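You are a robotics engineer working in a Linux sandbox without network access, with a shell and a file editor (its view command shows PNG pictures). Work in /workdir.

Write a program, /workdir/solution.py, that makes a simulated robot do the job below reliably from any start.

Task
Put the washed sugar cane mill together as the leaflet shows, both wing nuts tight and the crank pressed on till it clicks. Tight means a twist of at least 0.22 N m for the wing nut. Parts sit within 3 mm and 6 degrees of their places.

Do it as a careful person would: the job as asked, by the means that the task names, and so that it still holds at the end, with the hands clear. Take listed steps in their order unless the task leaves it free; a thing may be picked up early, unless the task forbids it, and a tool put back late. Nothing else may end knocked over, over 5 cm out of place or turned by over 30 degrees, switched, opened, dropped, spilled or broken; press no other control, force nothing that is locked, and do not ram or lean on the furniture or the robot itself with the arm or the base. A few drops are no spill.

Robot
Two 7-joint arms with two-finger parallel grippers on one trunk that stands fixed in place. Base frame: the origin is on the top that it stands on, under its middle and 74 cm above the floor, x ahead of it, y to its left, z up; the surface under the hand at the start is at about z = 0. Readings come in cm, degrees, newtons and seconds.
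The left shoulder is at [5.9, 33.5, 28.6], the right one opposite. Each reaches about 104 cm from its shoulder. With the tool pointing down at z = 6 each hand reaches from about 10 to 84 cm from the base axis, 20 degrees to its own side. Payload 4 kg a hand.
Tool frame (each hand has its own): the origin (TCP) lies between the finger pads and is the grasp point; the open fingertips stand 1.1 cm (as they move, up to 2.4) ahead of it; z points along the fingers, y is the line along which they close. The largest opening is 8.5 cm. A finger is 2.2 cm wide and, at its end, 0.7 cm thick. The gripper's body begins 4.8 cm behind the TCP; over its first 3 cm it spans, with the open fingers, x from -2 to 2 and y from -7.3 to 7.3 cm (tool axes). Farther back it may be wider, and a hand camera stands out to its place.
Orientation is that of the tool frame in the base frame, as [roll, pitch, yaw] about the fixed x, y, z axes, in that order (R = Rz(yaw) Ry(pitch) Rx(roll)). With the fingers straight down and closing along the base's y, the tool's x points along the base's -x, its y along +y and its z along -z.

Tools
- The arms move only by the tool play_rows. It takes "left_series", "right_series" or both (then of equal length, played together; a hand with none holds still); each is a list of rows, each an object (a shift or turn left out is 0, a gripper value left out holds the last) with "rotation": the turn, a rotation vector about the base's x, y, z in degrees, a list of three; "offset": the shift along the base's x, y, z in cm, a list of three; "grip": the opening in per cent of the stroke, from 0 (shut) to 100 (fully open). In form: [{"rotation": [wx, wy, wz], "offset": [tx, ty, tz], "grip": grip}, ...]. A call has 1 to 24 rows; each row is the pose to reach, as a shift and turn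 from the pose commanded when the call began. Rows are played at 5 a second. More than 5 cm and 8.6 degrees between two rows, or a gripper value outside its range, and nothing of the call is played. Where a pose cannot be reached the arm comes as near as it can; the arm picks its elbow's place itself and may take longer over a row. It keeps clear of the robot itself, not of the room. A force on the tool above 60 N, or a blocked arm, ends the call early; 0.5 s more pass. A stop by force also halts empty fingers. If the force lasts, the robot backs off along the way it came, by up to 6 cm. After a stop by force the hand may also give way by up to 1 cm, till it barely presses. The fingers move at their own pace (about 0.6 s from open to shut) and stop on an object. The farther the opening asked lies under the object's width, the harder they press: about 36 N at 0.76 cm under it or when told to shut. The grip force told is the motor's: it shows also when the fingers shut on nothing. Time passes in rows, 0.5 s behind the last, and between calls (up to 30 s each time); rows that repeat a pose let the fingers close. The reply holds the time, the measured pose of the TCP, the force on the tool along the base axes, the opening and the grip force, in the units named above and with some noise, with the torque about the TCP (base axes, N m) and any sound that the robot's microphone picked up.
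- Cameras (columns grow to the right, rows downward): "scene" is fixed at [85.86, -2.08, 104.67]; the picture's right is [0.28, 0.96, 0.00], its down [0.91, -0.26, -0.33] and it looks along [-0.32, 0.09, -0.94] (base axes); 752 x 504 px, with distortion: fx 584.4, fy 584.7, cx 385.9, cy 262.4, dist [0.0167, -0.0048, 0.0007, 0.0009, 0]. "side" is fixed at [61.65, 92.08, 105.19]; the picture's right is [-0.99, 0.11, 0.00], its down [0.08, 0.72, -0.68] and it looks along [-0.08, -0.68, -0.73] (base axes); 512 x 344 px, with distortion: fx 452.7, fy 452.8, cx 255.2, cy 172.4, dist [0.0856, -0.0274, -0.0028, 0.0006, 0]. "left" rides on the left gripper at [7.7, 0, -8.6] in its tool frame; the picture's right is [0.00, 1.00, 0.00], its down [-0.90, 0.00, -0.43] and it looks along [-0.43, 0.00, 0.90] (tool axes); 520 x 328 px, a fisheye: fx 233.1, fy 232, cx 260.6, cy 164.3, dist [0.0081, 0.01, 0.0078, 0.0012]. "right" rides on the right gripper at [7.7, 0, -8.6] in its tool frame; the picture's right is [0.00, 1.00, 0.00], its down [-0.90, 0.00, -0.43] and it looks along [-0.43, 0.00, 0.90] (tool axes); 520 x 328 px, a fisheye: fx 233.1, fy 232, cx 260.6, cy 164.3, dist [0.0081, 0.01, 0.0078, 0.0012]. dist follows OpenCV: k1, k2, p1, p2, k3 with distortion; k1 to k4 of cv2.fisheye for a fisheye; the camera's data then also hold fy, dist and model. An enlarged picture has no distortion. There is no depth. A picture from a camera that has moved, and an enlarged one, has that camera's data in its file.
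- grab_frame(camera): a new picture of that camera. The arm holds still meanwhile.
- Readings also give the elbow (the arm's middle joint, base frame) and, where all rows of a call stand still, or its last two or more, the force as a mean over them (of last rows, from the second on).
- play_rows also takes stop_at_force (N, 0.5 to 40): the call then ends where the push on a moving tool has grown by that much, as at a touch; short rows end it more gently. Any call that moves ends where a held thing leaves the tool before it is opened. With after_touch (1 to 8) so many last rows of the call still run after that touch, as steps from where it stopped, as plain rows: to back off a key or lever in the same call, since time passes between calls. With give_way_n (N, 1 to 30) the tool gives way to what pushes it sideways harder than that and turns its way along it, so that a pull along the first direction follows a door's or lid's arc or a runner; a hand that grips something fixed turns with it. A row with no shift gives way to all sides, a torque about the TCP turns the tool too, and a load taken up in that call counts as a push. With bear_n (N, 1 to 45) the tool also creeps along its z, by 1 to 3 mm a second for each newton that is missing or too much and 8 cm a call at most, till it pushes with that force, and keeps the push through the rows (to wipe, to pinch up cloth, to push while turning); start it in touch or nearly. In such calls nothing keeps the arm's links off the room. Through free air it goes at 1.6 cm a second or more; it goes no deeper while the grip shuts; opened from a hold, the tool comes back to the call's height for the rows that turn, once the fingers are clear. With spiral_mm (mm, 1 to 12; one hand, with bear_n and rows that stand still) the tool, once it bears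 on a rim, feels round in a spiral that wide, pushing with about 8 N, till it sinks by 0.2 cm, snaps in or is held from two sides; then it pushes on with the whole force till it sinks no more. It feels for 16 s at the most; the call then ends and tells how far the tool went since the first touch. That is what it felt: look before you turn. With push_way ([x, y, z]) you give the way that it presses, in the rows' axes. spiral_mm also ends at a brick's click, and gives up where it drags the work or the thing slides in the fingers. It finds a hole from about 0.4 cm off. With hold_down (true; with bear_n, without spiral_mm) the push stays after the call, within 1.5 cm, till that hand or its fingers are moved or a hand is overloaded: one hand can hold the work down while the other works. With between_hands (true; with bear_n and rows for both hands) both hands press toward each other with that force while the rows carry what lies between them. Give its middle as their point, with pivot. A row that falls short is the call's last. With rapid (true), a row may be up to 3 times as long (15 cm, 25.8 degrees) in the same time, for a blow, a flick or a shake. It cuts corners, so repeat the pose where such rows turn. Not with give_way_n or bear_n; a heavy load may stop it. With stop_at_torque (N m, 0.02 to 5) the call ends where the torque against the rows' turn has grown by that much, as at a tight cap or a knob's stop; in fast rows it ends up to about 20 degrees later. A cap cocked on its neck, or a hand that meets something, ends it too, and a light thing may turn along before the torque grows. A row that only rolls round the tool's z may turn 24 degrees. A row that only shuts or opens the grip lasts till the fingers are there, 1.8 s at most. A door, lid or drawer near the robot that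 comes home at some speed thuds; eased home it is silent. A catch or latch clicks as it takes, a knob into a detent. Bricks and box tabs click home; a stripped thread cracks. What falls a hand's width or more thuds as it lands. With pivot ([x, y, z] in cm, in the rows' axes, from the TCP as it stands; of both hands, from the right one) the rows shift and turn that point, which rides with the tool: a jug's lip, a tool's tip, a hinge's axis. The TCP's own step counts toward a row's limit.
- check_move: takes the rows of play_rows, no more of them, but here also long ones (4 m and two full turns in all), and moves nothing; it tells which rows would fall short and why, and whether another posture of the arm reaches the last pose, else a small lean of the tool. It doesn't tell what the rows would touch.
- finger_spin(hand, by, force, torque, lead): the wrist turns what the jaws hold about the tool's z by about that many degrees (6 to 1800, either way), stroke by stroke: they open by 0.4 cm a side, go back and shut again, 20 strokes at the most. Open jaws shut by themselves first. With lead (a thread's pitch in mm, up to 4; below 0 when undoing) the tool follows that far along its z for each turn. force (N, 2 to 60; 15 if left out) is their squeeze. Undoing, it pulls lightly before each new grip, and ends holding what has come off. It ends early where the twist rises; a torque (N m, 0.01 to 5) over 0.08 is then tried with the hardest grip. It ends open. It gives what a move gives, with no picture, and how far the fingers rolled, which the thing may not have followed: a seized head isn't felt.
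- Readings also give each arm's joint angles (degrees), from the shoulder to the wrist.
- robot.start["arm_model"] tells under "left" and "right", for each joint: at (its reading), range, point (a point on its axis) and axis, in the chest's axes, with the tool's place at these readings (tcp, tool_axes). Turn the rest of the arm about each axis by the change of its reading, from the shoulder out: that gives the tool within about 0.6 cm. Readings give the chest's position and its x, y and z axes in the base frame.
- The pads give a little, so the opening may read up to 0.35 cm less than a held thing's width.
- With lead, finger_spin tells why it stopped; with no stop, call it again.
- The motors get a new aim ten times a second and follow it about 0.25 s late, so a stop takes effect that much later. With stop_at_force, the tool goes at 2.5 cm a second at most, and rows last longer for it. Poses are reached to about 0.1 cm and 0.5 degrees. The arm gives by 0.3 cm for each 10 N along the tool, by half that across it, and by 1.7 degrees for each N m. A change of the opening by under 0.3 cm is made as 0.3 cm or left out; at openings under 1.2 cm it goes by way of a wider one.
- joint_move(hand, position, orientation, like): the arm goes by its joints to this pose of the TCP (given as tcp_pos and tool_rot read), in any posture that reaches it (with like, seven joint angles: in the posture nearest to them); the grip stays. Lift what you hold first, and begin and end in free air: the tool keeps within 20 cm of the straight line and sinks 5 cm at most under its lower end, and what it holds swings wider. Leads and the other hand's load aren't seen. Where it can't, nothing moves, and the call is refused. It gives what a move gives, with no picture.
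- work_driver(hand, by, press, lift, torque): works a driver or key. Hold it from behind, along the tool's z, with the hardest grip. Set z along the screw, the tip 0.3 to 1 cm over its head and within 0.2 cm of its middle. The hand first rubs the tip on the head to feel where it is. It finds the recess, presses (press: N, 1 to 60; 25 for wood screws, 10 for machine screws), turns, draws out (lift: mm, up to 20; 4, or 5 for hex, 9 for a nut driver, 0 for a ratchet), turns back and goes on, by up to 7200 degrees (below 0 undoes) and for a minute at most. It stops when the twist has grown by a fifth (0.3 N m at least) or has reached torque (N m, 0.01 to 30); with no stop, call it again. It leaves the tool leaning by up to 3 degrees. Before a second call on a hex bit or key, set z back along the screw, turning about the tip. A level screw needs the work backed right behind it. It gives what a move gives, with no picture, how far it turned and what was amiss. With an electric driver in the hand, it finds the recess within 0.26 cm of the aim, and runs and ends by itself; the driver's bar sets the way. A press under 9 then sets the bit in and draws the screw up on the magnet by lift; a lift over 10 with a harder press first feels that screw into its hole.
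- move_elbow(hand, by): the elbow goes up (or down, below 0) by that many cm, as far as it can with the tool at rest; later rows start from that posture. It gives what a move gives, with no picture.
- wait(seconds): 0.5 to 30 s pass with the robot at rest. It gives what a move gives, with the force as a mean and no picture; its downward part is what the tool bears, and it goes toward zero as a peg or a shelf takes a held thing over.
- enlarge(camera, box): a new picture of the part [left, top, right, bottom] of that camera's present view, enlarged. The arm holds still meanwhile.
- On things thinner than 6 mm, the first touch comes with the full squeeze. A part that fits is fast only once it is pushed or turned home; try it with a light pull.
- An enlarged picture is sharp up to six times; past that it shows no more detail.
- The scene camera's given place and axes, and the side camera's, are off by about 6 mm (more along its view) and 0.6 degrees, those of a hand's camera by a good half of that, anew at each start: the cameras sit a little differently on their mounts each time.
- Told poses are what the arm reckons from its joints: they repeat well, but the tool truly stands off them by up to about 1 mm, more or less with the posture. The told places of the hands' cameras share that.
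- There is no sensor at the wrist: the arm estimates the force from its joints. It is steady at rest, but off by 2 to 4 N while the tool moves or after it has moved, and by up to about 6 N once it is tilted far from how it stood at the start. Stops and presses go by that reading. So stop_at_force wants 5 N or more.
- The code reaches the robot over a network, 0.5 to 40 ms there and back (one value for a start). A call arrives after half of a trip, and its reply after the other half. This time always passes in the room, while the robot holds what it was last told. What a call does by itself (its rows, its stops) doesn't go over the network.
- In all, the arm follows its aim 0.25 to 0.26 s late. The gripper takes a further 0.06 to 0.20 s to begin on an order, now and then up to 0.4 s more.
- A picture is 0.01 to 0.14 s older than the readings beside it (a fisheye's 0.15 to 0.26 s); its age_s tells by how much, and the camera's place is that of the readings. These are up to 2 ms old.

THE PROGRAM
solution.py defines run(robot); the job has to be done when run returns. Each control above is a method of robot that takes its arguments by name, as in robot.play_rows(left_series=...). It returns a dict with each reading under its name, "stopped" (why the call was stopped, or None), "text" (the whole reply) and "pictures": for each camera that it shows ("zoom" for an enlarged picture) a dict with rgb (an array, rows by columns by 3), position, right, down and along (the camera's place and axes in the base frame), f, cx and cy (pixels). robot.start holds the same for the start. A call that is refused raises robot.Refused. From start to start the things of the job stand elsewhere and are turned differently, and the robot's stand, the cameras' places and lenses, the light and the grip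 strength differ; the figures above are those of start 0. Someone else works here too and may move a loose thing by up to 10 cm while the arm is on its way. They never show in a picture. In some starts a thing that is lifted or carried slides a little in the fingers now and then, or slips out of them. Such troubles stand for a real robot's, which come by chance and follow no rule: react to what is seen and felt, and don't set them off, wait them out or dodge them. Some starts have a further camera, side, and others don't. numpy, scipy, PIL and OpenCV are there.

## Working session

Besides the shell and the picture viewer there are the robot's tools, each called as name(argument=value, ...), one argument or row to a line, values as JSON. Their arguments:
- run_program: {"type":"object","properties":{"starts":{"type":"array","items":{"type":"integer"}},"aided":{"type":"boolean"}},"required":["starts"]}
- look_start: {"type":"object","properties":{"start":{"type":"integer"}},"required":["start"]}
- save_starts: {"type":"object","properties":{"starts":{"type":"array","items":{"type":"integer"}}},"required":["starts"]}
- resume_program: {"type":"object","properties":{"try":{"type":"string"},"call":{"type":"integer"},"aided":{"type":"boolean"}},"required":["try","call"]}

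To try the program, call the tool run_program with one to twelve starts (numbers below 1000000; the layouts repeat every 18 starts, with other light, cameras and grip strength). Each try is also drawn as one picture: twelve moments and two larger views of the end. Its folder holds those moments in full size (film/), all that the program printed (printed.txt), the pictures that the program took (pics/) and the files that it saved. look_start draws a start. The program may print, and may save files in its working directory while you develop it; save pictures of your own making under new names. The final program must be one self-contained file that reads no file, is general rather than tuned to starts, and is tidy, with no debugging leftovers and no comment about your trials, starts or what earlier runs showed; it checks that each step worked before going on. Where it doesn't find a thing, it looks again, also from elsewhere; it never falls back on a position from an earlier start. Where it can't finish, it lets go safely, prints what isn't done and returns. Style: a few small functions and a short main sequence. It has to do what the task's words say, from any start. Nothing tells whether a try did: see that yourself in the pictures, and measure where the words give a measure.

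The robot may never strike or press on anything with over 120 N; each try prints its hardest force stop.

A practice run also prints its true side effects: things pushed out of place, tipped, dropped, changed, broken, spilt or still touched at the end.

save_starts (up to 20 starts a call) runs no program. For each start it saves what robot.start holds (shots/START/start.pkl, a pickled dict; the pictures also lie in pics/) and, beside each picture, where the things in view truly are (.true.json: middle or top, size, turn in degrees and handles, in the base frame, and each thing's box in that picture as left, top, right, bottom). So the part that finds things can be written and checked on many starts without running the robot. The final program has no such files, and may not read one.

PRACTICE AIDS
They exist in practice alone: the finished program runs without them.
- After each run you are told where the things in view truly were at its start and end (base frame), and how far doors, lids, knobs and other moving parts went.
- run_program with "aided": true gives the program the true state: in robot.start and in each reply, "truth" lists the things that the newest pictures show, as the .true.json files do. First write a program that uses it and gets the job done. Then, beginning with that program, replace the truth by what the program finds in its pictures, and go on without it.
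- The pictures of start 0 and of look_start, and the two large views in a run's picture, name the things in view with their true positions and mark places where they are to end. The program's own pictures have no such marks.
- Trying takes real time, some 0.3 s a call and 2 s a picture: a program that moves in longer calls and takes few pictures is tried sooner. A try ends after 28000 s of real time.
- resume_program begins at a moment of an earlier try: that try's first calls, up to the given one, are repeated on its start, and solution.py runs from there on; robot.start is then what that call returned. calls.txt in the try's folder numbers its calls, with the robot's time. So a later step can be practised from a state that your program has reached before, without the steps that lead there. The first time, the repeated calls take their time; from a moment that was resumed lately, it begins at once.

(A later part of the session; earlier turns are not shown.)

```bash
cd /workdir && cat src/e_bench.py src/f_plans.py
```

```text
# ---------------------------------------------------------------- what stands where, and getting about

DOWN = axes((0, 0, 0), -Y, -Z)
CUBE = box(SIDES, SIDES, SIDES)
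NOWHERE = shift(z=-1000)


class Thing:
    """A thing on the table, or, once it has a seat, a part that sits in the frame."""

    def __init__(self, kind, pose):
        self.kind, self.shape, self.pose, self.seat = kind, kind.shape, pose, None

    @property
    def middle(self):
        return self.kind.middle(self.pose)

    @property
    def corners(self):
        return apply(self.pose, self.shape.corners)


class Bench:
    """The robot's arms and what it knows of the table. Misses are the tool's poses at which a grip has failed."""

    def __init__(self, robot):
        self.robot, self.things, self.frame, self.table = robot, [], None, None
        readings = dict(robot.start)
        self.left, self.right = self.arms = [Arm(robot, side, readings) for side in ('left', 'right')]
        self.scene_mount, self.misses, self.frame_moved = np.eye(4), [], False
        self.fixtures = [(MAST, np.eye(4))] + [(COLUMN, shift(*arm.shoulder[:2])) for arm in self.arms]

    def all_of(self, *kinds):
        return [thing for thing in self.things if thing.kind in kinds]

    def placed(self, *but):
        """The things that no hand holds, as a list of (shape, pose)."""
        but = (*but, *(arm.held for arm in self.arms))
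        return [(thing.shape, thing.pose) for thing in self.things if thing not in but]

    def set_frame(self, pose):
        self.frame.pose = pose
        for thing in self.things:
            thing.pose = thing.pose if thing.seat is None else pose @ thing.seat

    def other(self, arm):
        return self.right if arm is self.left else self.left

    def nearest_first(self, point):
        return sorted(self.arms, key=lambda arm: np.linalg.norm(point - arm.shoulder))

    def from_edge(self, point):
        """How far inside the table's outline a point lies."""
        return cv2.pointPolygonTest(self.table, (float(point[0]), float(point[1])), True)

    def level(self, point):
        """The height of the table or board under a point."""
        return max([0.0] + [BOARD_TOP for board in self.all_of(*BOARDS)
                            if board.shape.distance(apply(inv(board.pose), [[*point[:2], BOARD_TOP / 2]]))[0] < 0])

    def over_mill(self, point):
        return (np.abs(apply(inv(self.frame.pose), point)[:2]) < FRAME.shape.high[:2]).all()

    def room(self, arm, pose, width, enough, *but):
        """How far the arm at this pose keeps from everything, but no more than enough."""
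        body, other = arm.body(pose, width), self.other(arm)
        spare = clearance(body, other.body(other.pose, other.width), enough + 3) - 3
        return min(spare, clearance(body[1:], self.fixtures, enough),
                   clearance(body, self.placed(*but), enough), *(lowest(*piece) for piece in body))


def raised(pose, height):
    return shift(z=max(0.0, height - pose[2, 3])) @ pose


def waypoints(arm, start, goal):
    """Poses that a way from start to goal may pass: some over both ends and some strewn over the table."""
    poses = [shift(z=rise) @ end for end in (start, goal) for rise in (4, 10, 18, 28)]
    poses += [arm.links(arm.posture(shift(z=4) @ end) - np.eye(6)[1] * back + np.eye(6)[4] * back * keep)[2]
              for end in (start, goal) for back in (10, 22, 35) for keep in (0, 1)]
    poses += [arm.links(posture)[2] for posture in np.random.default_rng(0).uniform(LOWEST, HIGHEST, (1500, 6))]
    return [pose for pose in poses if arm.slack(pose) > 1 and pose[2, 2] < 0.05 and 12 < pose[0, 3] and pose[2, 3] < 55
            and abs(pose[1, 3]) < 68]


def route(bench, arm, start, goal):
    """The corners of a short, free way from start to goal; None if there is none."""
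    poses = [start, goal, *waypoints(arm, start, goal)]
    postures = np.array([arm.posture(pose) for pose in poses]) * [1, 1, 0.7, 0.5, 0.5, 0.2]
    lengths = np.linalg.norm(postures[:, None] - postures, axis=2) + 3
    rooms = [min(bench.room(arm, end, arm.width, 1.5) - 0.4, 0.8) for end in (start, goal)]

    @functools.lru_cache(None)
    def free(a, b):
        for pose in arm.sweep(poses[a], poses[b], 2, 8):
            margin = min(2.5, *(room + 0.12 * gap(pose, end)[0] for room, end in zip(rooms, (start, goal))))
            if bench.room(arm, pose, arm.width, max(margin, 0) + 0.1) < margin:
                return False
        return True

    for _ in range(400):
        previous, path = dijkstra(lengths, indices=1, return_predecessors=True)[1], [0]
        while path[-1] > 1 or len(path) == 1:
            path.append(previous[path[-1]])
        if path[-1] < 0:
            return None
        blocked = next((pair for pair in zip(path, path[1:]) if not free(*pair)), None)
        if blocked is None:
            return [poses[k] for k in path]
        lengths[blocked] = lengths[blocked[::-1]] = np.inf
    return None


def travel(bench, arm, goal):
    """Takes the hand through free air to the goal."""
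    corners = route(bench, arm, arm.pose, goal) if arm.slack(goal) > 0 else None
    if corners is None:
        raise Trouble(f'the {arm.side} arm has no free way')
    step, angle = (3.5, 7.0) if arm.held else (6.0, 18.0)
    poses = [pose for a, b in zip(corners, corners[1:]) for pose in (*arm.sweep(a, b, step, angle), b)]
    for part in (*(poses[k:k + 20] for k in range(0, len(poses), 20)), [goal]):
        arm.raise_elbow()
        if arm.play(part, rapid=not arm.held) or gap(arm.pose, part[-1])[0] > 1.5:
            raise Trouble(f'the {arm.side} arm was stopped on its way')


def go(bench, arm, goal):
    """Like travel, after the other arm has made way."""
    park(bench, bench.other(arm))
    travel(bench, arm, goal)


def parking(arm):
    return shift(22, arm.outward * 62, 38) @ turn(Z * arm.outward * 60) @ DOWN


def park(bench, arm):
    if gap(arm.pose, parking(arm))[0] > 2:
        travel(bench, arm, parking(arm))


# ---------------------------------------------------------------- finding the things

def scene_picture(bench):
    """A sharp picture of the whole table."""
    height, width = bench.robot.start['pictures']['scene']['rgb'].shape[:2]
    boxes = [[max(0, i * width / 3 - 4), max(0, j * height / 3 - 3),
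              min(width, (i + 1) * width / 3 + 4), min(height, (j + 1) * height / 3 + 3)]
             for i in range(3) for j in range(3)]
    tiles = [bench.robot.enlarge(camera='scene', box=part)['pictures']['zoom'] for part in boxes]
    return Picture(mosaic(tiles), bench.scene_mount, bench.fixtures)


def sightings(bench, picture, kind, spots, cell, *but):
    """(merit, share of edges confirmed, pose) of what looks like this kind near the spots, the best first."""
    others = [(thing.shape, thing.pose) for thing in bench.things
              if thing not in but and (thing.kind not in BOARDS or kind in BOARDS)]
    leaflet = [(thing.shape, thing.pose) for thing in bench.all_of(LEAFLET)]
    hidden = picture.covered(others + picture.screens, 4) | picture.covered(leaflet, 2.5 / picture.grain(spots[0]))
    ground = picture.on_level(np.mgrid[:picture.size[0]:8, :picture.size[1]:8].T, 0.0)
    beyond = np.array([[bench.from_edge(point) < 2 for point in row] for row in ground], np.uint8)
    hidden |= cv2.resize(beyond, picture.size, interpolation=cv2.INTER_NEAREST) > 0
    clues, found = Clues(picture, kind, np.mean(spots, 0), cell, hidden), []
    for pose, top in clues.search(spots):
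        middle, eye = kind.middle(pose), picture.pose[:3, 3]
        rise = bench.level(middle) * (kind in PARTS)
        pose = shift(*(eye - middle) * rise / (eye - middle)[2]) @ pose
        pose, share = at_rest([picture], kind, pose, others, 0.2 + kind.shape.radius / 8)
        found.append((2 * share + clues.likeness(pose, top)[clues.half, clues.half], share, pose))
    return sorted(found, key=lambda sighting: -sighting[0])


def table_spots(bench, step, around=(45, 0), reach=75):
    """Points on the table, step apart, within reach of a place."""
    offsets = np.arange(-(reach // step), reach // step + 1) * step
    spots = [np.array([around[0] + x, around[1] + y, 0.0]) for x in offsets for y in offsets]
    return [spot for spot in spots if bench.from_edge(spot) > -step / 2]


def add_best(bench, picture, kind):
    """Notes the thing of this kind that the picture shows best. Returns the merit of that sighting."""
    merit, _, pose = (*sightings(bench, picture, kind, table_spots(bench, 16), 10), (0, 0, NOWHERE))[0]
    bench.things.append(Thing(kind, pose))
    return merit


def add_leaflet(bench, pictures):
    """Notes the leaflet: a light card that faces the frame, with the green table before and beside it."""
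    card = apply(CARD, [(x, y, 0) for x in np.linspace(-20, 20, 11) for y in (1, 4, 9, 15, 22, 28)])
    around = np.vstack([[(x, -11, 0) for x in np.linspace(-20, 20, 11)],
                        apply(CARD, [(22.5 * side, y, 0) for side in SIDES for y in (1, 3, 5, 8, 11, 14)])])
    points, weights = np.vstack([card, around]), np.r_[np.ones(len(card)), np.full(len(around), -2.0)]
    spots, best = np.array(table_spots(bench, 1.5, bench.frame.middle / 4, 40)), (-np.inf, None)
    votes = [np.pad((p.colours['light'] - p.colours['green']) * ~p.covered(p.screens), 1) for p in pictures]
    for rotation in (turn(Z * yaw) for yaw in range(0, 360, 3)):
        facing = spots[unit(spots - bench.frame.middle) @ rotation[:3, 1] > 0.3]
        scores = np.zeros(len(facing))
        for picture, vote in zip(pictures, votes):
            pixels = np.clip(picture.project(facing[:, None] + apply(rotation, points)) + 1, 0, picture.size + 1).astype(int)
            scores += vote[pixels[..., 1], pixels[..., 0]] @ weights
        if len(facing) and scores.max() > best[0]:
            best = scores.max(), shift(*facing[scores.argmax()]) @ rotation
    bench.things.append(Thing(LEAFLET, refine(pictures[-1:], LEAFLET.shape, best[1], [1, 1, 0.01, 0.01, 0.01, 3], [], 2.5)[0]))


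def viewpoints(bench, arm, target, distance, leans, roll):
    """Free poses of the hand from which its camera looks at the target; those with an early lean and the
    wrist near that roll come first."""
    poses = []
    for (rank, lean), yaw in itertools.product(enumerate(leans), range(0, 360, 15)):
        tool = turn(Z * yaw) @ DOWN @ turn(Y * lean)
        pose = shift(*target - apply(tool @ arm.camera, [0, -0.15 * distance, distance])) @ tool
        if arm.slack(pose) > 6:
            poses.append((35 * rank + abs(arm.posture(pose)[5] - roll), pose))
    return (pose for _, pose in sorted(poses, key=lambda pair: pair[0])
            if clearance(arm.body(pose, 8.5), bench.placed(), 3) >= 3
            and clearance(gripper(pose, 8.5), bench.fixtures, 3) >= 3)


def view(bench, target, distance):
    """Brings a hand's camera over the target. Returns that arm."""
    for arm in bench.nearest_first(target):
        roll = np.clip(arm.posture(arm.pose)[5], -60, 60)
        for pose in viewpoints(bench, arm, target, distance, (25, 10, -5, 40, -20, 55), roll):
            arm.set_width(8.5)
            go(bench, arm, pose)
            return arm
    raise Trouble('no hand can look there')


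def calibrate(bench, arm):
    """Looks at the frame from several sides to learn how the hand's camera truly sits, and where the frame is."""
    frame, pictures = bench.frame, []
    for roll, leans in ((-110, (25, 5)), (-50, (-25, -10, 5)), (50, (-25, -10, 5)), (110, (25, 5))):
        go(bench, arm, next(viewpoints(bench, arm, frame.middle, 27, leans, roll)))
        pictures.append(arm.look(frame.corners))

    def settle(rough):
        numbers = 0.0
        for scale in (0.05, 0.1, 0.2, 0.4, 1.0):
            small = [picture.shrunk(scale) for picture in pictures]
            numbers, shares = fit(lambda n: [(p, p.told @ nudge(n[6:]), frame.shape, moved(frame.shape, rough, n[:6]), [])
                                             for p in small],
                                  [2, 2, 0.01, 0.01, 0.01, 2, 0.4, 0.4, 0.6, 0.4, 0.4, 0.4], (5, 4, 3, 2), numbers)
        return min(shares), moved(frame.shape, rough, numbers[:6]), nudge(numbers[6:])

    share, pose, mount = max((settle(shift(*1.5 * way) @ flat(frame.pose)) for way in (0 * X, X, -X, Y, -Y)),
                             key=lambda result: result[0])
    if share < 0.45:
        raise Trouble('the frame is not where it seemed to be')
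    arm.mount = mount
    bench.set_frame(pose)


def find_frame(bench):
    """Looks for the frame anew, around the place where it was."""
    frame, seated = bench.frame, [thing for thing in bench.things if thing.seat is not None]
    picture = view(bench, frame.middle, 36).look()
    seen = sightings(bench, picture, FRAME, table_spots(bench, 7, frame.middle, 14), 4.5, frame, *seated)
    if not seen or seen[0][0] < 1:
        raise Trouble('the frame is not to be seen')
    bench.set_frame(seen[0][2])
    bench.frame_moved = False


def survey(bench):
    """Gets the cameras to agree and notes everything on the table. Returns the parts that it isn't sure of."""
    for arm in bench.arms:
        arm.slide(raised(arm.pose, 40), 4.5)
        arm.swing_to(parking(arm))
    picture = scene_picture(bench)
    bench.table, bench.things = table_outline(picture), []
    if add_best(bench, picture, FRAME) < 1:
        raise Trouble('the frame is not to be seen')
    bench.frame = bench.things[0]
    go(bench, bench.right, shift(*bench.frame.pose[:2, 3] - (5, 8), 36) @ DOWN @ turn(Y * -6))
    add_leaflet(bench, [picture, bench.right.look()])
    told = bench.frame.middle
    for arm in (bench.right, bench.left):
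        calibrate(bench, arm)
    picture.mount = bench.scene_mount = inv(picture.told) @ shift(*(bench.frame.middle - told) * [1, 1, 0]) @ picture.pose
    bench.table = table_outline(picture)
    for kind in BOARDS:
        add_best(bench, picture, kind)
        board = bench.things[-1]
        close = view(bench, board.middle, 32).look()
        board.pose = kind.nearest(at_rest([close], kind, board.pose, bench.placed(board), 1.2)[0], bench.frame.pose)
    return [bench.things[-1] for kind in PARTS if add_best(bench, picture, kind) < 1.9]
# ---------------------------------------------------------------- ways to hold and to carry the parts

STAND_OFF = 4.5
Carry = collections.namedtuple('Carry', 'cost grip start end')


class Grip:
    """The tool's pose in a part's own axes, the part's width there, and whether it can be fitted so.

    The open fingers are wider than the part by spare; shut, they may miss its width by play.
    The part is carried no farther than far with it.
    """

    def __init__(self, pose, width, final=False, cost=0, spare=1.2, play=0.35, far=np.inf):
        self.pose, self.width, self.final, self.cost, self.play, self.far = pose, width, final, cost, play, far
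        self.opening = min(8.4, width + spare)


def grips(point, closing, approach, width, bite, leans=(0,), final=False, cost=0, **more):
    """Grips whose fingertips reach by bite past a point. They lean about the line of closing, best by the first lean."""
    return [Grip(axes(point, side * closing, apply(turn(closing * lean), approach)) @ shift(z=bite - fingertip(width)),
                 width, final, cost + abs(lean - leans[0]), **more) for lean in leans for side in SIDES]


LEANS = (0, 12, -12, 25, -25)
GRIPS = {
    PAN: grips((0, -7.45, 2.2), Y, -Z, 0.3, 1.15, (0,), True) + grips((0, -7.45, 2.2), Y, -Z, 0.3, 0.9, LEANS, True, 10)
    + grips((0, 7.45, 2.2), Y, -Z, 0.3, 1.2, LEANS) + grips((0, -7.45, 2.2), Y, -Z, 0.3, 1.2, LEANS)
    + grips((4.05, 0, 2.2), X, -Z, 0.3, 1.2, LEANS) + grips((-4.05, 0, 2.2), X, -Z, 0.3, 1.2, LEANS),
    SIEVE: grips((0, 0, 4.2), Y, -Z, 0.3, 1.4, LEANS, True) + grips((0, 0, 3.4), X, -Y, 7.4, 0.13, (0,), True, 20),
    LOWER: grips((0, 0, 0), Y, -Z, 3.9, 0.9, LEANS, True),
    DRIVE: grips((0.3, 0, 0), Y, -Z, 3.95, 0.9, LEANS, True),
    BLOCK: grips((0, 0, 1.6), X, -Z, 1.8, 1.0, (0,), True) + grips((0, 0, 1.6), X, -Z, 1.8, 1.5, LEANS)
    + grips((0, 0, 0), Y, -X, 2.38, 0.0, (-45, -30, -60)) + grips((0, 0, 0), X, -Y, 1.8, 0.0, (45, 30, 60)),
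    PLATE: grips((0, 0, 0.4), Y, -Z, 5.6, 0.8, LEANS, True),
    NUT: grips((0, 0, 2.2), Y, -Z, 0.35, 0.8, (0,), True) + grips((0, -0.76, 1.5), X, -Y, 3.55, 0, far=10)
    + grips((0, 0, 1.1), Z, -Y, 2.15, 0.65, LEANS, play=0.7),
    CRANK: grips((1.61, 0, -2.8), X, -Y, 0.82, 0.5, (0, -15), True, spare=0.6)
    + grips((1.61, 0, -2.8), X, Y, 0.82, 0.65, (0, 15), True)
    + grips((4.8, 0, -7.5), Z, Y, 2.6, 0.5, (45, 30, 60, 0, -30)) + grips((4.8, 0, -7.5), Z, -Y, 2.6, 0.5, (-45, -30, -60, 0, 30)),
}


def pinches(thing):
    """Rough grips, good only for moving the thing to a better place."""
    pose, found = thing.kind.level(thing.pose), []
    along = axes(thing.middle, pose[:3, np.abs(pose[2, :3]).argmin()], -Z)
    for yaw, lean, lift in itertools.product(range(0, 360, 15), (0, 15, -15, 30, -30), (0.05, 0.45, 0.9)):
        tool = along @ turn(Z * yaw) @ turn(Y * lean)
        tool = shift(z=thing.corners[:, 2].min() + lift + 1.1 * abs(tool[2, 0]) - tool[2, 3]) @ tool
        points = apply(inv(tool) @ thing.pose, thing.shape.skin)
        span = points[(np.abs(points[:, 0]) < 1.1) & (points[:, 2] < 0), 1]
        if len(span) and 0.2 < np.ptp(span) < 7.5:
            tool = tool @ shift(0, (span.min() + span.max()) / 2, -fingertip(np.ptp(span)))
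            found.append(Grip(inv(pose) @ tool, np.ptp(span), False, 30 * np.ptp(span) + 100 * lift + abs(lean), 1.5, 2.0))
    return found


def awkwardness(bench, arm, thing, pose, grip):
    """What it costs the arm to hold the thing at this pose with this grip; inf if it can't."""
    tool = pose @ grip.pose
    back, lean = tool @ shift(z=-STAND_OFF), tilt_of(tool[:3, 2], -Z)
    if lean > 91 or min(arm.slack(tool), arm.slack(back), arm.slack(shift(z=5) @ tool)) < 3:
        return np.inf
    if any(np.all(np.array(gap(tool @ turn(Z * flip), miss)) < (0.5, 8)) for miss in bench.misses for flip in (0, 180)):
        return np.inf
    boards = bench.all_of(*BOARDS)
    floors, others = [(board.shape, board.pose) for board in boards], bench.placed(thing, *boards)
    hands = [gripper(tool, grip.width), gripper(tool, grip.opening), gripper(back, grip.opening)]
    if any(min(lowest(*piece) for piece in hand) < -0.2 or clearance(hand, floors, 0.0) < -0.2 for hand in hands[:2]):
        return np.inf
    room = min(clearance(hand + arm.body(tool, 0)[:2], others + bench.fixtures[:1], 1.5) for hand in hands)
    posture = arm.posture(tool)
    strain = max(0, 25 - arm.slack(tool)) + 0.05 * abs(posture[5]) + 0.1 * abs(posture[3])
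    return np.inf if room < 0.1 else grip.cost + 0.5 * lean + strain + 15 / room


def ways(bench, arm, thing, among, *poses):
    """For each of these grips that is possible at one of the poses, its least cost and the pose that gives it."""
    variants = [variant for pose in poses for variant in thing.kind.variants(pose)]
    costs = {grip: min(((awkwardness(bench, arm, thing, variant, grip), variant) for variant in variants),
                       key=lambda pair: pair[0]) for grip in among}
    return {grip: pair for grip, pair in costs.items() if pair[0] < np.inf}


def best_carry(first, second, more=0.0):
    """The cheapest carry with a grip that two sets of ways share; more is added to its cost."""
    carries = [Carry(first[grip][0] + second[grip][0] + more, grip, first[grip][1], second[grip][1])
               for grip in first if grip in second and gap(first[grip][1], second[grip][1])[0] < grip.far]
    return min(carries, key=lambda carry: carry.cost, default=Carry(np.inf, None, None, None))


def free_spots(bench, thing, giver, taker):
    """Bare places on the table or on a board that one arm reaches and where the other works easily, the best first."""
    heights = np.full((400, 400), -1.0, np.float32)
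    solids = [np.c_[bench.table, np.zeros(len(bench.table))]]
    solids += [apply(pose, solid) for shape, pose in bench.placed(thing) + bench.fixtures for solid in shape.solids]
    for solid in sorted(solids, key=lambda corners: corners[:, 2].max()):
        cv2.fillConvexPoly(heights, cv2.convexHull((solid[:, 1::-1] * 2 + 200).round().astype(np.int32)), solid[:, 2].max())
    room = sum(cv2.distanceTransform(np.uint8(np.abs(heights - level) < 0.1), cv2.DIST_L2, 5) for level in (0, BOARD_TOP)) / 2
    places = np.dstack([*(np.indices(heights.shape) - 200) / 2, heights])
    reach = {hand: np.linalg.norm((places - hand.shoulder)[..., :2], axis=2) for hand in bench.arms}
    merits = (6 * np.minimum(room - thing.shape.radius, 6) - np.abs(reach[taker] - 48) - np.maximum(reach[giver] - 64, 0)
              - (2 if thing.kind is NUT else 0.3) * np.linalg.norm(places - thing.middle, axis=2))
    merits[(room < thing.shape.radius + 1) | (places[..., 0] < 15) | (np.minimum(*reach.values()) < 27)
           | (reach[taker] > 70) | (reach[giver] > 80)] = -np.inf
    spots = []
    while len(spots) < 4 and merits.max() > -np.inf:
        spots.append(places.reshape(-1, 3)[merits.argmax()])
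        merits[np.linalg.norm(places - spots[-1], axis=2) < 10] = -np.inf
    return spots


def plan(bench, thing, goals, fitters):
    """(arm, carry, whether it ends at a goal) for the first of the fewest carries by which a fitter gets to a goal."""
    kind = thing.kind
    arms = bench.nearest_first(thing.middle)
    takes = {arm: ways(bench, arm, thing, GRIPS[kind], thing.pose) for arm in arms}
    fits = {arm: ways(bench, arm, thing, [grip for grip in GRIPS[kind] if grip.final and arm in fitters], *goals)
            for arm in arms}
    for arm in arms:
        if best_carry(takes[arm], fits[arm]).grip:
            return arm, best_carry(takes[arm], fits[arm]), True

    @functools.lru_cache(None)
    def stopovers(fitter, spot):
        """The thing's poses at a spot, and what it costs to get to the goal from each in one carry, in two and at all."""
        poses = [shift(*spot) @ turn(Z * yaw) @ rest for rest in kind.stands for yaw in range(0, 360, 30)]
        stops = [ways(bench, fitter, thing, GRIPS[kind], pose) for pose in poses]
        one = [best_carry(stop, fits[fitter]).cost for stop in stops]
        two = [min(best_carry(stop, other, more).cost for other, more in zip(stops, one)) for stop in stops]
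        return poses, one, two, [0] * len(poses)

    for (further, rough), arm, fitter in itertools.product(((1, False), (2, False), (2, True), (3, False)), arms,
                                                           [arm for arm in arms if fits[arm]]):
        if rough:
            more = ways(bench, arm, thing, pinches(thing), thing.pose)
            takes[arm].update(sorted(more.items(), key=lambda item: item[1][0])[:16])
        for spot in free_spots(bench, thing, arm, fitter) if takes[arm] else ():
            stops = stopovers(fitter, tuple(spot))
            carries = [best_carry(takes[arm], ways(bench, arm, thing, takes[arm], pose), more)
                       for pose, more in zip(stops[0], stops[further]) if more < np.inf]
            if any(carry.grip for carry in carries):
                return arm, min(carries, key=lambda carry: carry.cost), False
    bench.misses.clear()
    raise Trouble(f'no hand has a grip for the {kind.name}')
```

```bash
cd /workdir && cat src/g_handling.py src/h_steps.py src/i_main.py
```

```text
# ---------------------------------------------------------------- looking at a part, taking it and setting it down

OVER_MILL = 16.5


def around(points, margin):
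    return (points[:, None] + margin * CUBE).reshape(-1, 3)


def inspect(bench, thing, spot):
    """Looks closely for the thing at a spot on the table. Returns the picture."""
    size, middle = thing.shape.radius, np.r_[spot[:2], bench.level(spot) + 1.5]
    picture = view(bench, middle, 19 + 0.8 * size).look(middle + (size + 2) * CUBE * [1, 1, 0])
    seen = sightings(bench, picture, thing.kind, [middle * [1, 1, 0]], 3, thing)
    if not seen or seen[0][0] < 1.4:
        raise Trouble(f'the {thing.kind.name} is not there')
    thing.pose = seen[0][2]
    return picture


def guesses(bench, thing):
    """Spots where the thing may be: where it was, then what wide views show near there, from afar and all over."""
    def shown(picture, spots, cell):
        return [thing.kind.middle(pose) for merit, _, pose in sightings(bench, picture, thing.kind, spots, cell, thing)[:1]
                if merit > 1.0]

    def near(spot):
        try:
            return shown(view(bench, spot * [1, 1, 0], 30).look(), table_spots(bench, 7, spot, 14), 4.5)
        except Trouble:
            return []

    if thing.pose is not NOWHERE:
        yield thing.middle
        yield from near(thing.middle)
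    for arm in bench.arms:
        park(bench, arm)
    yield from shown(scene_picture(bench), table_spots(bench, 16), 10)
    for spot in (*(board.middle for board in bench.all_of(*BOARDS)), *table_spots(bench, 26, reach=55)):
        yield from near(spot)


def locate(bench, thing):
    """Finds a loose thing exactly. Returns a close picture of it."""
    for spot in guesses(bench, thing):
        with contextlib.suppress(Trouble):
            return inspect(bench, thing, spot)
    thing.pose = NOWHERE
    raise Trouble(f'the {thing.kind.name} is not to be seen')


def grasp(bench, arm, thing, pose, grip, *pictures):
    """Shuts the fingers on the thing, which has about this pose; the pictures show it from elsewhere.

    Returns by how much the thing is rolled from the pose that the grip is made for.
    """
    arm.set_width(grip.opening)
    go(bench, arm, pose @ grip.pose @ shift(z=-STAND_OFF))
    pictures = [*pictures, arm.look(around(thing.corners, 0.7))]
    level, screens = thing.kind.level(thing.pose), bench.placed(thing)
    rough = max((at_rest(pictures, thing.kind, start, screens, 0.6) for start in (thing.pose, level @ inv(thing.pose) @ level)),
                key=lambda result: result[1])[0]
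    thing.pose, share = at_rest(pictures[-1:], thing.kind, rough, screens, 0.15)
    if share < 0.35:
        raise Trouble(f'the {thing.kind.name} has moved')
    tool = thing.kind.nearest(thing.pose, pose) @ grip.pose
    tool = shift(z=max(0, bench.level(tool[:3, 3]) - 0.05 - lowest(*gripper(tool, grip.width)[0]))) @ tool
    arm.slide(tool @ shift(z=-STAND_OFF))
    arm.slide(tool, stop_at_force=7)
    arrived = gap(arm.pose, tool)[0] < 0.35
    if arrived:
        arm.set_width(0)
    if not arrived or arm.width < EMPTY or abs(arm.width + 0.1 - grip.width) > grip.play:
        bench.misses.append(tool)
        arm.set_width(grip.opening)
        arm.slide(tool @ shift(z=-STAND_OFF))
        raise Trouble(f'the {thing.kind.name} is not between the fingers' if arrived else 'something is in the way')
    rolled = inv(thing.kind.level(thing.pose)) @ thing.pose
    arm.held, arm.grip, arm.in_hand = thing, grip, inv(grip.pose) @ rolled
    thing.pose = arm.taken_from = arm.pose @ arm.in_hand
    return rolled


def lift(bench, arm):
    """Lifts the held thing off what it stands on, or out of the mill."""
    pose = arm.pose @ arm.in_hand
    rise = (OVER_MILL - lowest(arm.held.shape, pose)) * bench.over_mill(arm.held.kind.middle(pose))
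    arm.slide(shift(z=max(rise, 3)) @ arm.pose, 1.0)


def take(bench, arm, thing, carry, picture):
    """Picks the thing up. Returns the pose that it will have at the end of the carry."""
    rolled = grasp(bench, arm, thing, carry.start, carry.grip, picture)
    if carry.grip.final:
        see_gripped(bench, arm, arm.look(around(thing.corners, 0.5)))
    lift(bench, arm)
    return carry.end @ rolled


def fit_held(bench, arm, picture, spread, doubt, angle=0):
    """Like refine, for the held thing: it moves between the pads, from a start that is turned there by angle."""
    thing, tool = arm.held, arm.pose
    pads = axes(apply(tool, (0, 0, fingertip(arm.width) - 0.7)), tool[:3, 1], Z - tool[:3, 1] * tool[2, 1])
    start = moved(thing.shape, tool @ arm.bias @ arm.in_hand, np.r_[0, 0, 0, Y * angle], pads)
    level, down, swing = spread
    return refine([picture], thing.shape, start, [level, 0.03, down, 0.2, swing, 0.2], bench.placed(), doubt, pads)


def see_gripped(bench, arm, picture):
    """Learns how the thing sits in the fingers while it still stands at a known height, and so by how much it
    looks farther from the camera than it is."""
    thing, arm.bias = arm.held, np.eye(4)
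    seen, share = fit_held(bench, arm, picture, (0.4, 0.4, 0.2), 0.6)
    if share < 0.25:
        raise Trouble(f'the {thing.kind.name} sits askew in the fingers')
    sight = thing.kind.middle(seen) - picture.pose[:3, 3]
    arm.bias = shift(*sight @ arm.pose[:3, :3] * (thing.kind.middle(seen) - thing.middle)[2] / min(sight[2], -5))
    arm.in_hand = inv(arm.pose @ arm.bias) @ seen


def see_held(bench, arm, picture):
    """Corrects where the held thing sits in the fingers. The more it would have slid, the clearer that has to show."""
    fits = [fit_held(bench, arm, picture, spread, doubt)
            for spread, doubt in (((0.02, 0.02, 0.2), 0.6), ((0.02, 0.5, 2), 1.2), ((0.5, 0.5, 8), 1.2))]
    if max(share for _, share in fits) < 0.45:
        fits += [fit_held(bench, arm, picture, (0.5, 0.5, 8), 1.2, angle) for angle in range(-75, 76, 10)]
    seen, share = fits[np.argmax([share - (0, 0.03, 0.15)[min(k, 2)] for k, (_, share) in enumerate(fits)])]
    arm.in_hand = inv(arm.pose @ arm.bias) @ seen
    arm.held.pose = arm.pose @ arm.in_hand
    if share < 0.25:
        raise Trouble(f'the {arm.held.kind.name} sits askew in the fingers')


def bring(arm, pose):
    """The pose of the tool that puts the held thing at this pose."""
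    return pose @ inv(arm.in_hand)


def let_go(bench, arm):
    """Opens the fingers, if they hold anything, and draws them back."""
    if arm.held:
        arm.held.pose, arm.held = arm.pose @ arm.in_hand, None
        bench.set_frame(bench.frame.pose)
        arm.set_width(max(arm.grip.opening, arm.width + 0.6))
        arm.slide(arm.pose @ shift(z=-STAND_OFF), 1.5)


def set_down(bench, arm, pose):
    """Stands the held thing on the table."""
    go(bench, arm, bring(arm, shift(z=2.0) @ pose))
    if not arm.slide(bring(arm, shift(z=0.4) @ pose), 0.4, stop_at_force=6):
        arm.slide(bring(arm, shift(z=-0.1) @ pose), 0.1, stop_at_force=6)
    let_go(bench, arm)


def put_aside(bench, arm):
    """Stands the held thing where it came from or, if it no longer sits in the fingers so, on a bare place."""
    thing, kind = arm.held, arm.held.kind
    rolled = inv(kind.level(arm.taken_from)) @ arm.taken_from
    grip = Grip(rolled @ inv(arm.in_hand), arm.width)
    hanging = DOWN @ inv(grip.pose)
    hanging = shift(z=-min(lowest(thing.shape, hanging), lowest(*gripper(DOWN, arm.width)[0]))) @ hanging
    places = [shift(*spot) @ turn(Z * yaw) for spot in free_spots(bench, thing, arm, arm) for yaw in range(0, 360, 30)]
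    for poses in ([kind.level(arm.taken_from)], [place @ rest for place in places for rest in kind.stands],
                  [place @ hanging for place in places]):
        costs = [awkwardness(bench, arm, thing, pose, grip) for pose in poses]
        if min(costs, default=np.inf) < np.inf:
            return set_down(bench, arm, poses[np.argmin(costs)] @ rolled)
    raise Trouble(f'there is no place for the {kind.name}')
# ---------------------------------------------------------------- fitting the parts

# The places of the parts in the frame's axes, in the leaflet's order; a nut's is where its thread begins.
SEATS = {PAN: [shift(0, PAN_Y, 1.4)], SIEVE: [shift(0, PAN_Y - 3.5, 1.8)], LOWER: [shift(0, AXIS_Y, 6.35)],
         BLOCK: [shift(side * POST_X, AXIS_Y, 8.45) for side in SIDES], DRIVE: [shift(0, AXIS_Y, 10.55)],
         PLATE: [shift(0, AXIS_Y, 13.0)], NUT: [shift(*stud, 14.4) for stud in STUDS],
         CRANK: [shift(7.17, AXIS_Y, 10.55)]}
# The turns at its seat among which a part may be put in.
TURNS = {NUT: [Z * angle for angle in range(0, 180, 10)], CRANK: [X * angle for angle in (90, 105, -45, -30, -60)]}
# The heights over its seat at which a part is lined up anew; it is lowered to the last one.
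HEIGHTS = {PAN: (12.5, 1.3, 0), SIEVE: (2.6, 0), LOWER: (8.0, 0), BLOCK: (6.6, 4.2), DRIVE: (3.8, 0), PLATE: (2.7, 0),
           NUT: (1.3, 0), CRANK: (0,)}
NUT_HOME = 13.8
TIGHT = 0.45


def see_frame(bench, arm, picture):
    """Corrects the frame's pose from a picture of the hand's camera."""
    frame = bench.frame
    screens = bench.placed(frame) + arm.body(arm.pose, arm.width)[4:]
    pose, share = refine([picture], frame.shape, flat(frame.pose), [0.2, 0.2, 0.05, 0.1, 0.1, 0.4], screens, 0.8)
    if share > 0.3:
        bench.set_frame(pose)
    elif len(picture.edges(frame.shape, frame.pose, screens)[0]) > 100:
        bench.frame_moved = True
        raise Trouble('the frame is not where it was')


def come_over(bench, arm, place):
    """Carries the held part over a place in the frame's axes, high enough to clear the mill."""
    tool = bring(arm, bench.frame.pose @ place)
    rise = OVER_MILL - min(lowest(*piece) for piece in arm.body(tool, arm.width))
    while rise > 1 and arm.slack(shift(z=rise) @ tool) < 3:
        rise -= 1
    go(bench, arm, shift(z=max(rise, 1)) @ tool)


def line_up(bench, arm, place):
    """Brings the held part to a place in the frame's axes, by sight of both."""
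    thing = arm.held
    for _ in range(3):
        thing.pose = arm.pose @ arm.in_hand
        corners = np.vstack([thing.corners, apply(bench.frame.pose @ shift(z=-2) @ place, thing.shape.corners)])
        picture = arm.look(around(corners, 0.5 + 3 / thing.shape.radius))
        see_frame(bench, arm, picture)
        see_held(bench, arm, picture)
        goal = bring(arm, bench.frame.pose @ place)
        miss = gap(arm.pose, goal)
        if arm.slack(goal) < 0 or clearance(gripper(goal, arm.width), bench.placed(), 0.1) < 0:
            raise Trouble(f'the {thing.kind.name} has slid too far in the fingers')
        arm.slide(goal, 1.5)
        if miss[0] < 0.15 and miss[1] < 1.0:
            return


def ease_in(arm, goal, way, short):
    """Moves the held part along way to the tool's goal, feeling round for the opening if it stops too far short."""
    arm.slide(goal, 0.5, stop_at_force=7)
    if (goal - arm.pose)[:3, 3] @ way > short:
        arm.slide(shift(*way * -0.2) @ arm.pose)
        arm.play([arm.pose] * 3, bear_n=6, spiral_mm=4, push_way=way.tolist())
    if (goal - arm.pose)[:3, 3] @ way > short:
        raise Trouble(f'the {arm.held.kind.name} does not go in')


def seen_in(bench, thing, seats, picture):
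    """The seat among these in which the picture shows the part, or None, and the part's pose.

    A part that isn't even near is taken to have fallen.
    """
    places = [bench.frame.pose @ seat for seat in seats]
    fits = [refine([picture], thing.shape, place, [0.3, 0.3, 0.8, 3, 3, 3], bench.placed(thing), 1.5) for place in places]
    (pose, share), seat, place = max(zip(fits, seats, places), key=lambda option: option[0][1])
    if share > 0.45 and np.linalg.norm(thing.kind.middle(pose) - thing.kind.middle(place)) < 0.5:
        return seat, place
    return None, pose if share > 0.55 else grounded(thing.shape, place)


def lower_in(bench, arm, seat):
    """Lowers the held part into its seat and lets go. Tells whether it is then seen to sit there."""
    thing, heights = arm.held, HEIGHTS[arm.held.kind]
    come_over(bench, arm, shift(z=heights[0]) @ seat)
    for here, there in zip(heights, heights[1:]):
        line_up(bench, arm, shift(z=here) @ seat)
        ease_in(arm, bring(arm, bench.frame.pose @ shift(z=there - 0.1) @ seat), -Z, 0.5)
    let_go(bench, arm)
    picture = arm.look(around(apply(bench.frame.pose @ seat, thing.shape.corners), 1.0))
    thing.seat, thing.pose = seen_in(bench, thing, [seat], picture)
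    return thing.seat is not None


def hold_mill(bench, arm):
    """Steadies the mill by its top plate, as far from the other arm as it can."""
    plate = bench.all_of(PLATE)[0]
    options = [(pose, grip) for pose in PLATE.variants(plate.pose) for x in (0, 1, 2)
               for grip in grips((x, 0, 0.4), Y, -Z, 5.6, 0.8, (0, 12, 24, 34, 44))]
    costs = [awkwardness(bench, arm, plate, pose, grip) - 40 * bench.room(arm, pose @ grip.pose, grip.opening, 3, *bench.things)
             for pose, grip in options]
    (pose, grip), cost = options[np.argmin(costs)], min(costs)
    tool = pose @ grip.pose
    if cost == np.inf:
        raise Trouble('no hand can hold the mill')
    arm.set_width(grip.opening)
    travel(bench, arm, tool @ shift(z=-STAND_OFF))
    arm.slide(tool, stop_at_force=7)
    arm.set_width(0)
    arm.held, arm.grip, arm.in_hand = plate, grip, inv(grip.pose)
    if abs(arm.width - grip.width) > grip.play:
        raise Trouble('the top plate is not between the fingers')


def bear(arm, way, force):
    """Pushes along way with that force. Returns how far the tool went."""
    start = arm.pose
    arm.play([start] * 10, bear_n=force, push_way=way.tolist())
    return (arm.pose - start)[:3, 3] @ way


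def press_on(bench, arm, seat):
    """Presses the held crank onto the shaft till it clicks, while the other hand holds the mill."""
    come_over(bench, arm, shift(x=3.4) @ seat)
    line_up(bench, arm, shift(x=3.4) @ seat)
    hold_mill(bench, bench.other(arm))
    line_up(bench, arm, shift(x=2.7) @ seat)
    inward, arm.heard = -bench.frame.pose[:3, 0], ''
    ease_in(arm, bring(arm, bench.frame.pose @ shift(x=0.25) @ seat), inward, 0.8)
    for force in (30, 42):
        if 'snap' not in arm.heard:
            bear(arm, inward, force)
    bear(arm, inward, 1)
    if 'snap' not in arm.heard and bear(arm, -inward, 10) > 1.5:
        raise Trouble('the crank does not click on')
    arm.held.seat = SEATS[CRANK][0]
    for hand in (arm, bench.other(arm)):
        let_go(bench, hand)


def twist(arm):
    """The torque with which the held thing resists a turn about the tool's z."""
    return -arm.reading('wrist_torque') @ arm.pose[:3, 2]


def is_tight(arm):
    """Turns the nut on by small steps from a slack start. Tells whether it resists with the torque wanted."""
    slack = twist(arm)
    for _ in range(5):
        arm.play([arm.pose @ turn(Z * 3)] * 3)
        if twist(arm) - slack > TIGHT:
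            return True
    return False


def tighten(bench, nut):
    """Turns a nut down its stud, half a turn to a grip, till it is tight."""
    grip = GRIPS[NUT][0]
    cost, arm, pose = min(((awkwardness(bench, arm, nut, pose, grip), arm, pose)
                           for arm in bench.arms for pose in NUT.variants(nut.pose)), key=lambda option: option[0])
    if cost == np.inf:
        raise Trouble('no hand can turn the wing nut')
    grasp(bench, arm, nut, pose, grip)
    place = nut.seat[:3, 3].copy()
    for _ in range(24):
        angles = np.linspace(0, min(180, 90 - arm.posture(arm.pose)[5]), 24)[1:]
        stopped = angles[0] > 0 and arm.play([arm.pose @ turn(Z * angle) for angle in angles], stop_at_torque=0.4)
        tight = stopped and is_tight(arm)
        place[2] = NUT_HOME if tight else max(place[2] - 0.04, NUT_HOME + 0.1)
        nut.seat = axes(place, (inv(bench.frame.pose) @ arm.pose @ arm.in_hand)[:3, 1], Z)
        if tight:
            let_go(bench, arm)
            if seen_in(bench, nut, [nut.seat], arm.look(around(nut.corners, 1.0)))[0] is None:
                raise Trouble('the wing nut is stuck before it is down')
            return
        if arm.posture(arm.pose)[5] > 45:
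            arm.set_width(4.6)
            arm.play([arm.pose @ turn(Z * -22.5 * k) for k in range(1, 9)], rapid=True)
            arm.raise_elbow()
            arm.slide(bring(arm, bench.frame.pose @ nut.seat @ turn(Z * 180)))
            arm.set_width(0)
    raise Trouble('the wing nut does not get tight')


def free_seats(bench, kind):
    """The places in the frame's axes that a part of this kind may still take, with all the turns allowed there."""
    taken = [other.seat for other in bench.all_of(kind) if other.seat is not None]
    return [seat @ turn(rotvec) for seat in SEATS[kind] for rotvec in TURNS.get(kind, [UPRIGHT])
            if all(gap(seat, other)[0] > 2 for other in taken)]


def find_part(bench, thing):
    """Finds a part: in the mill if it was last seen there, else on the table. Returns a close picture of it."""
    if thing.pose is not NOWHERE and bench.over_mill(thing.middle):
        seats = free_seats(bench, thing.kind)
        nearest = min(seats, key=lambda seat: gap(bench.frame.pose @ seat, thing.pose)[0])
        corners = apply(bench.frame.pose @ nearest, thing.shape.corners)
        picture = view(bench, corners.mean(0), 24).look(around(corners, 1.5))
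        thing.seat, thing.pose = seen_in(bench, thing, [seat for seat in seats if gap(seat, nearest)[0] < 1], picture)
        if thing.corners[:, 2].min() > 0.5:
            return picture
    return locate(bench, thing)


def fit_part(bench, thing):
    """Carries a part to a free seat, by way of the table where it needs another grip."""
    kind, above = thing.kind, shift(z=HEIGHTS[thing.kind][-1])
    fitters = [arm for arm in bench.arms if kind is not CRANK or arm.outward * bench.frame.pose[1, 0] >= 0]
    for _ in range(8):
        picture = find_part(bench, thing)
        if thing.seat is not None:
            return
        goals = [bench.frame.pose @ above @ seat for seat in free_seats(bench, kind)]
        arm, carry, final = plan(bench, thing, goals, fitters)
        end = take(bench, arm, thing, carry, picture)
        seat = inv(bench.frame.pose @ above) @ end
        if not final:
            set_down(bench, arm, end)
        elif kind is CRANK:
            return press_on(bench, arm, seat)
        elif lower_in(bench, arm, seat):
            return
    raise Trouble(f'the {kind.name} does not come to sit in its place')
# ---------------------------------------------------------------- the job

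def set_in_order(bench):
    """Lets go of the mill, puts loose parts that the hands hold aside, and finds the frame if it has moved."""
    loose = [arm for arm in bench.arms if arm.held and arm.held.seat is None]
    for arm in loose:
        arm.call('wait', seconds=0.5)
        if bench.other(arm).held:
            arm.slide(shift(*3 * bench.frame.pose[:3, 0]) @ arm.pose, 0.5)
        lift(bench, arm)
    for arm in bench.arms:
        if arm not in loose:
            let_go(bench, arm)
    for arm in loose:
        put_aside(bench, arm)
    if bench.frame_moved:
        find_frame(bench)


def attempt(bench, tries, step, *arguments):
    """Does a step, setting things in order and trying again when it goes wrong."""
    for _ in range(tries):
        try:
            set_in_order(bench)
            return step(bench, *arguments)
        except (Trouble, bench.robot.Refused) as trouble:
            print(f'{step.__name__}: {trouble}')
    raise Trouble(f'{step.__name__} has failed {tries} times')


def withdraw(bench, arm):
    """Takes the hand clear. What it can't put aside, it lowers till it touches and leaves there."""
    try:
        attempt(bench, 2, park, arm)
    except Trouble:
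        with contextlib.suppress(Trouble, bench.robot.Refused):
            if arm.held:
                arm.slide(shift(z=-arm.pose[2, 3]) @ arm.pose, 0.5, stop_at_force=6)
                let_go(bench, arm)
            arm.slide(raised(arm.pose, 30), stop_at_force=10)


def run(robot):
    bench = Bench(robot)
    to_do = [(step, kind, k) for kind, seats in SEATS.items() for k in range(len(seats))
             for step in ((fit_part, tighten) if kind is NUT else (fit_part,))]
    try:
        for doubtful in attempt(bench, 3, survey):
            attempt(bench, 2, locate, doubtful)
        while to_do:
            step, kind, k = to_do[0]
            attempt(bench, 7, step, bench.all_of(kind)[k])
            to_do.pop(0)
        print('The mill is put together: both wing nuts are tight and the crank has clicked on.')
    except Trouble as trouble:
        print(f'Stopped, as {trouble}. Not done:', ', '.join(f'{step.__name__} ({kind.name})' for step, kind, _ in to_do))
    for arm in bench.arms:
        withdraw(bench, arm)
```

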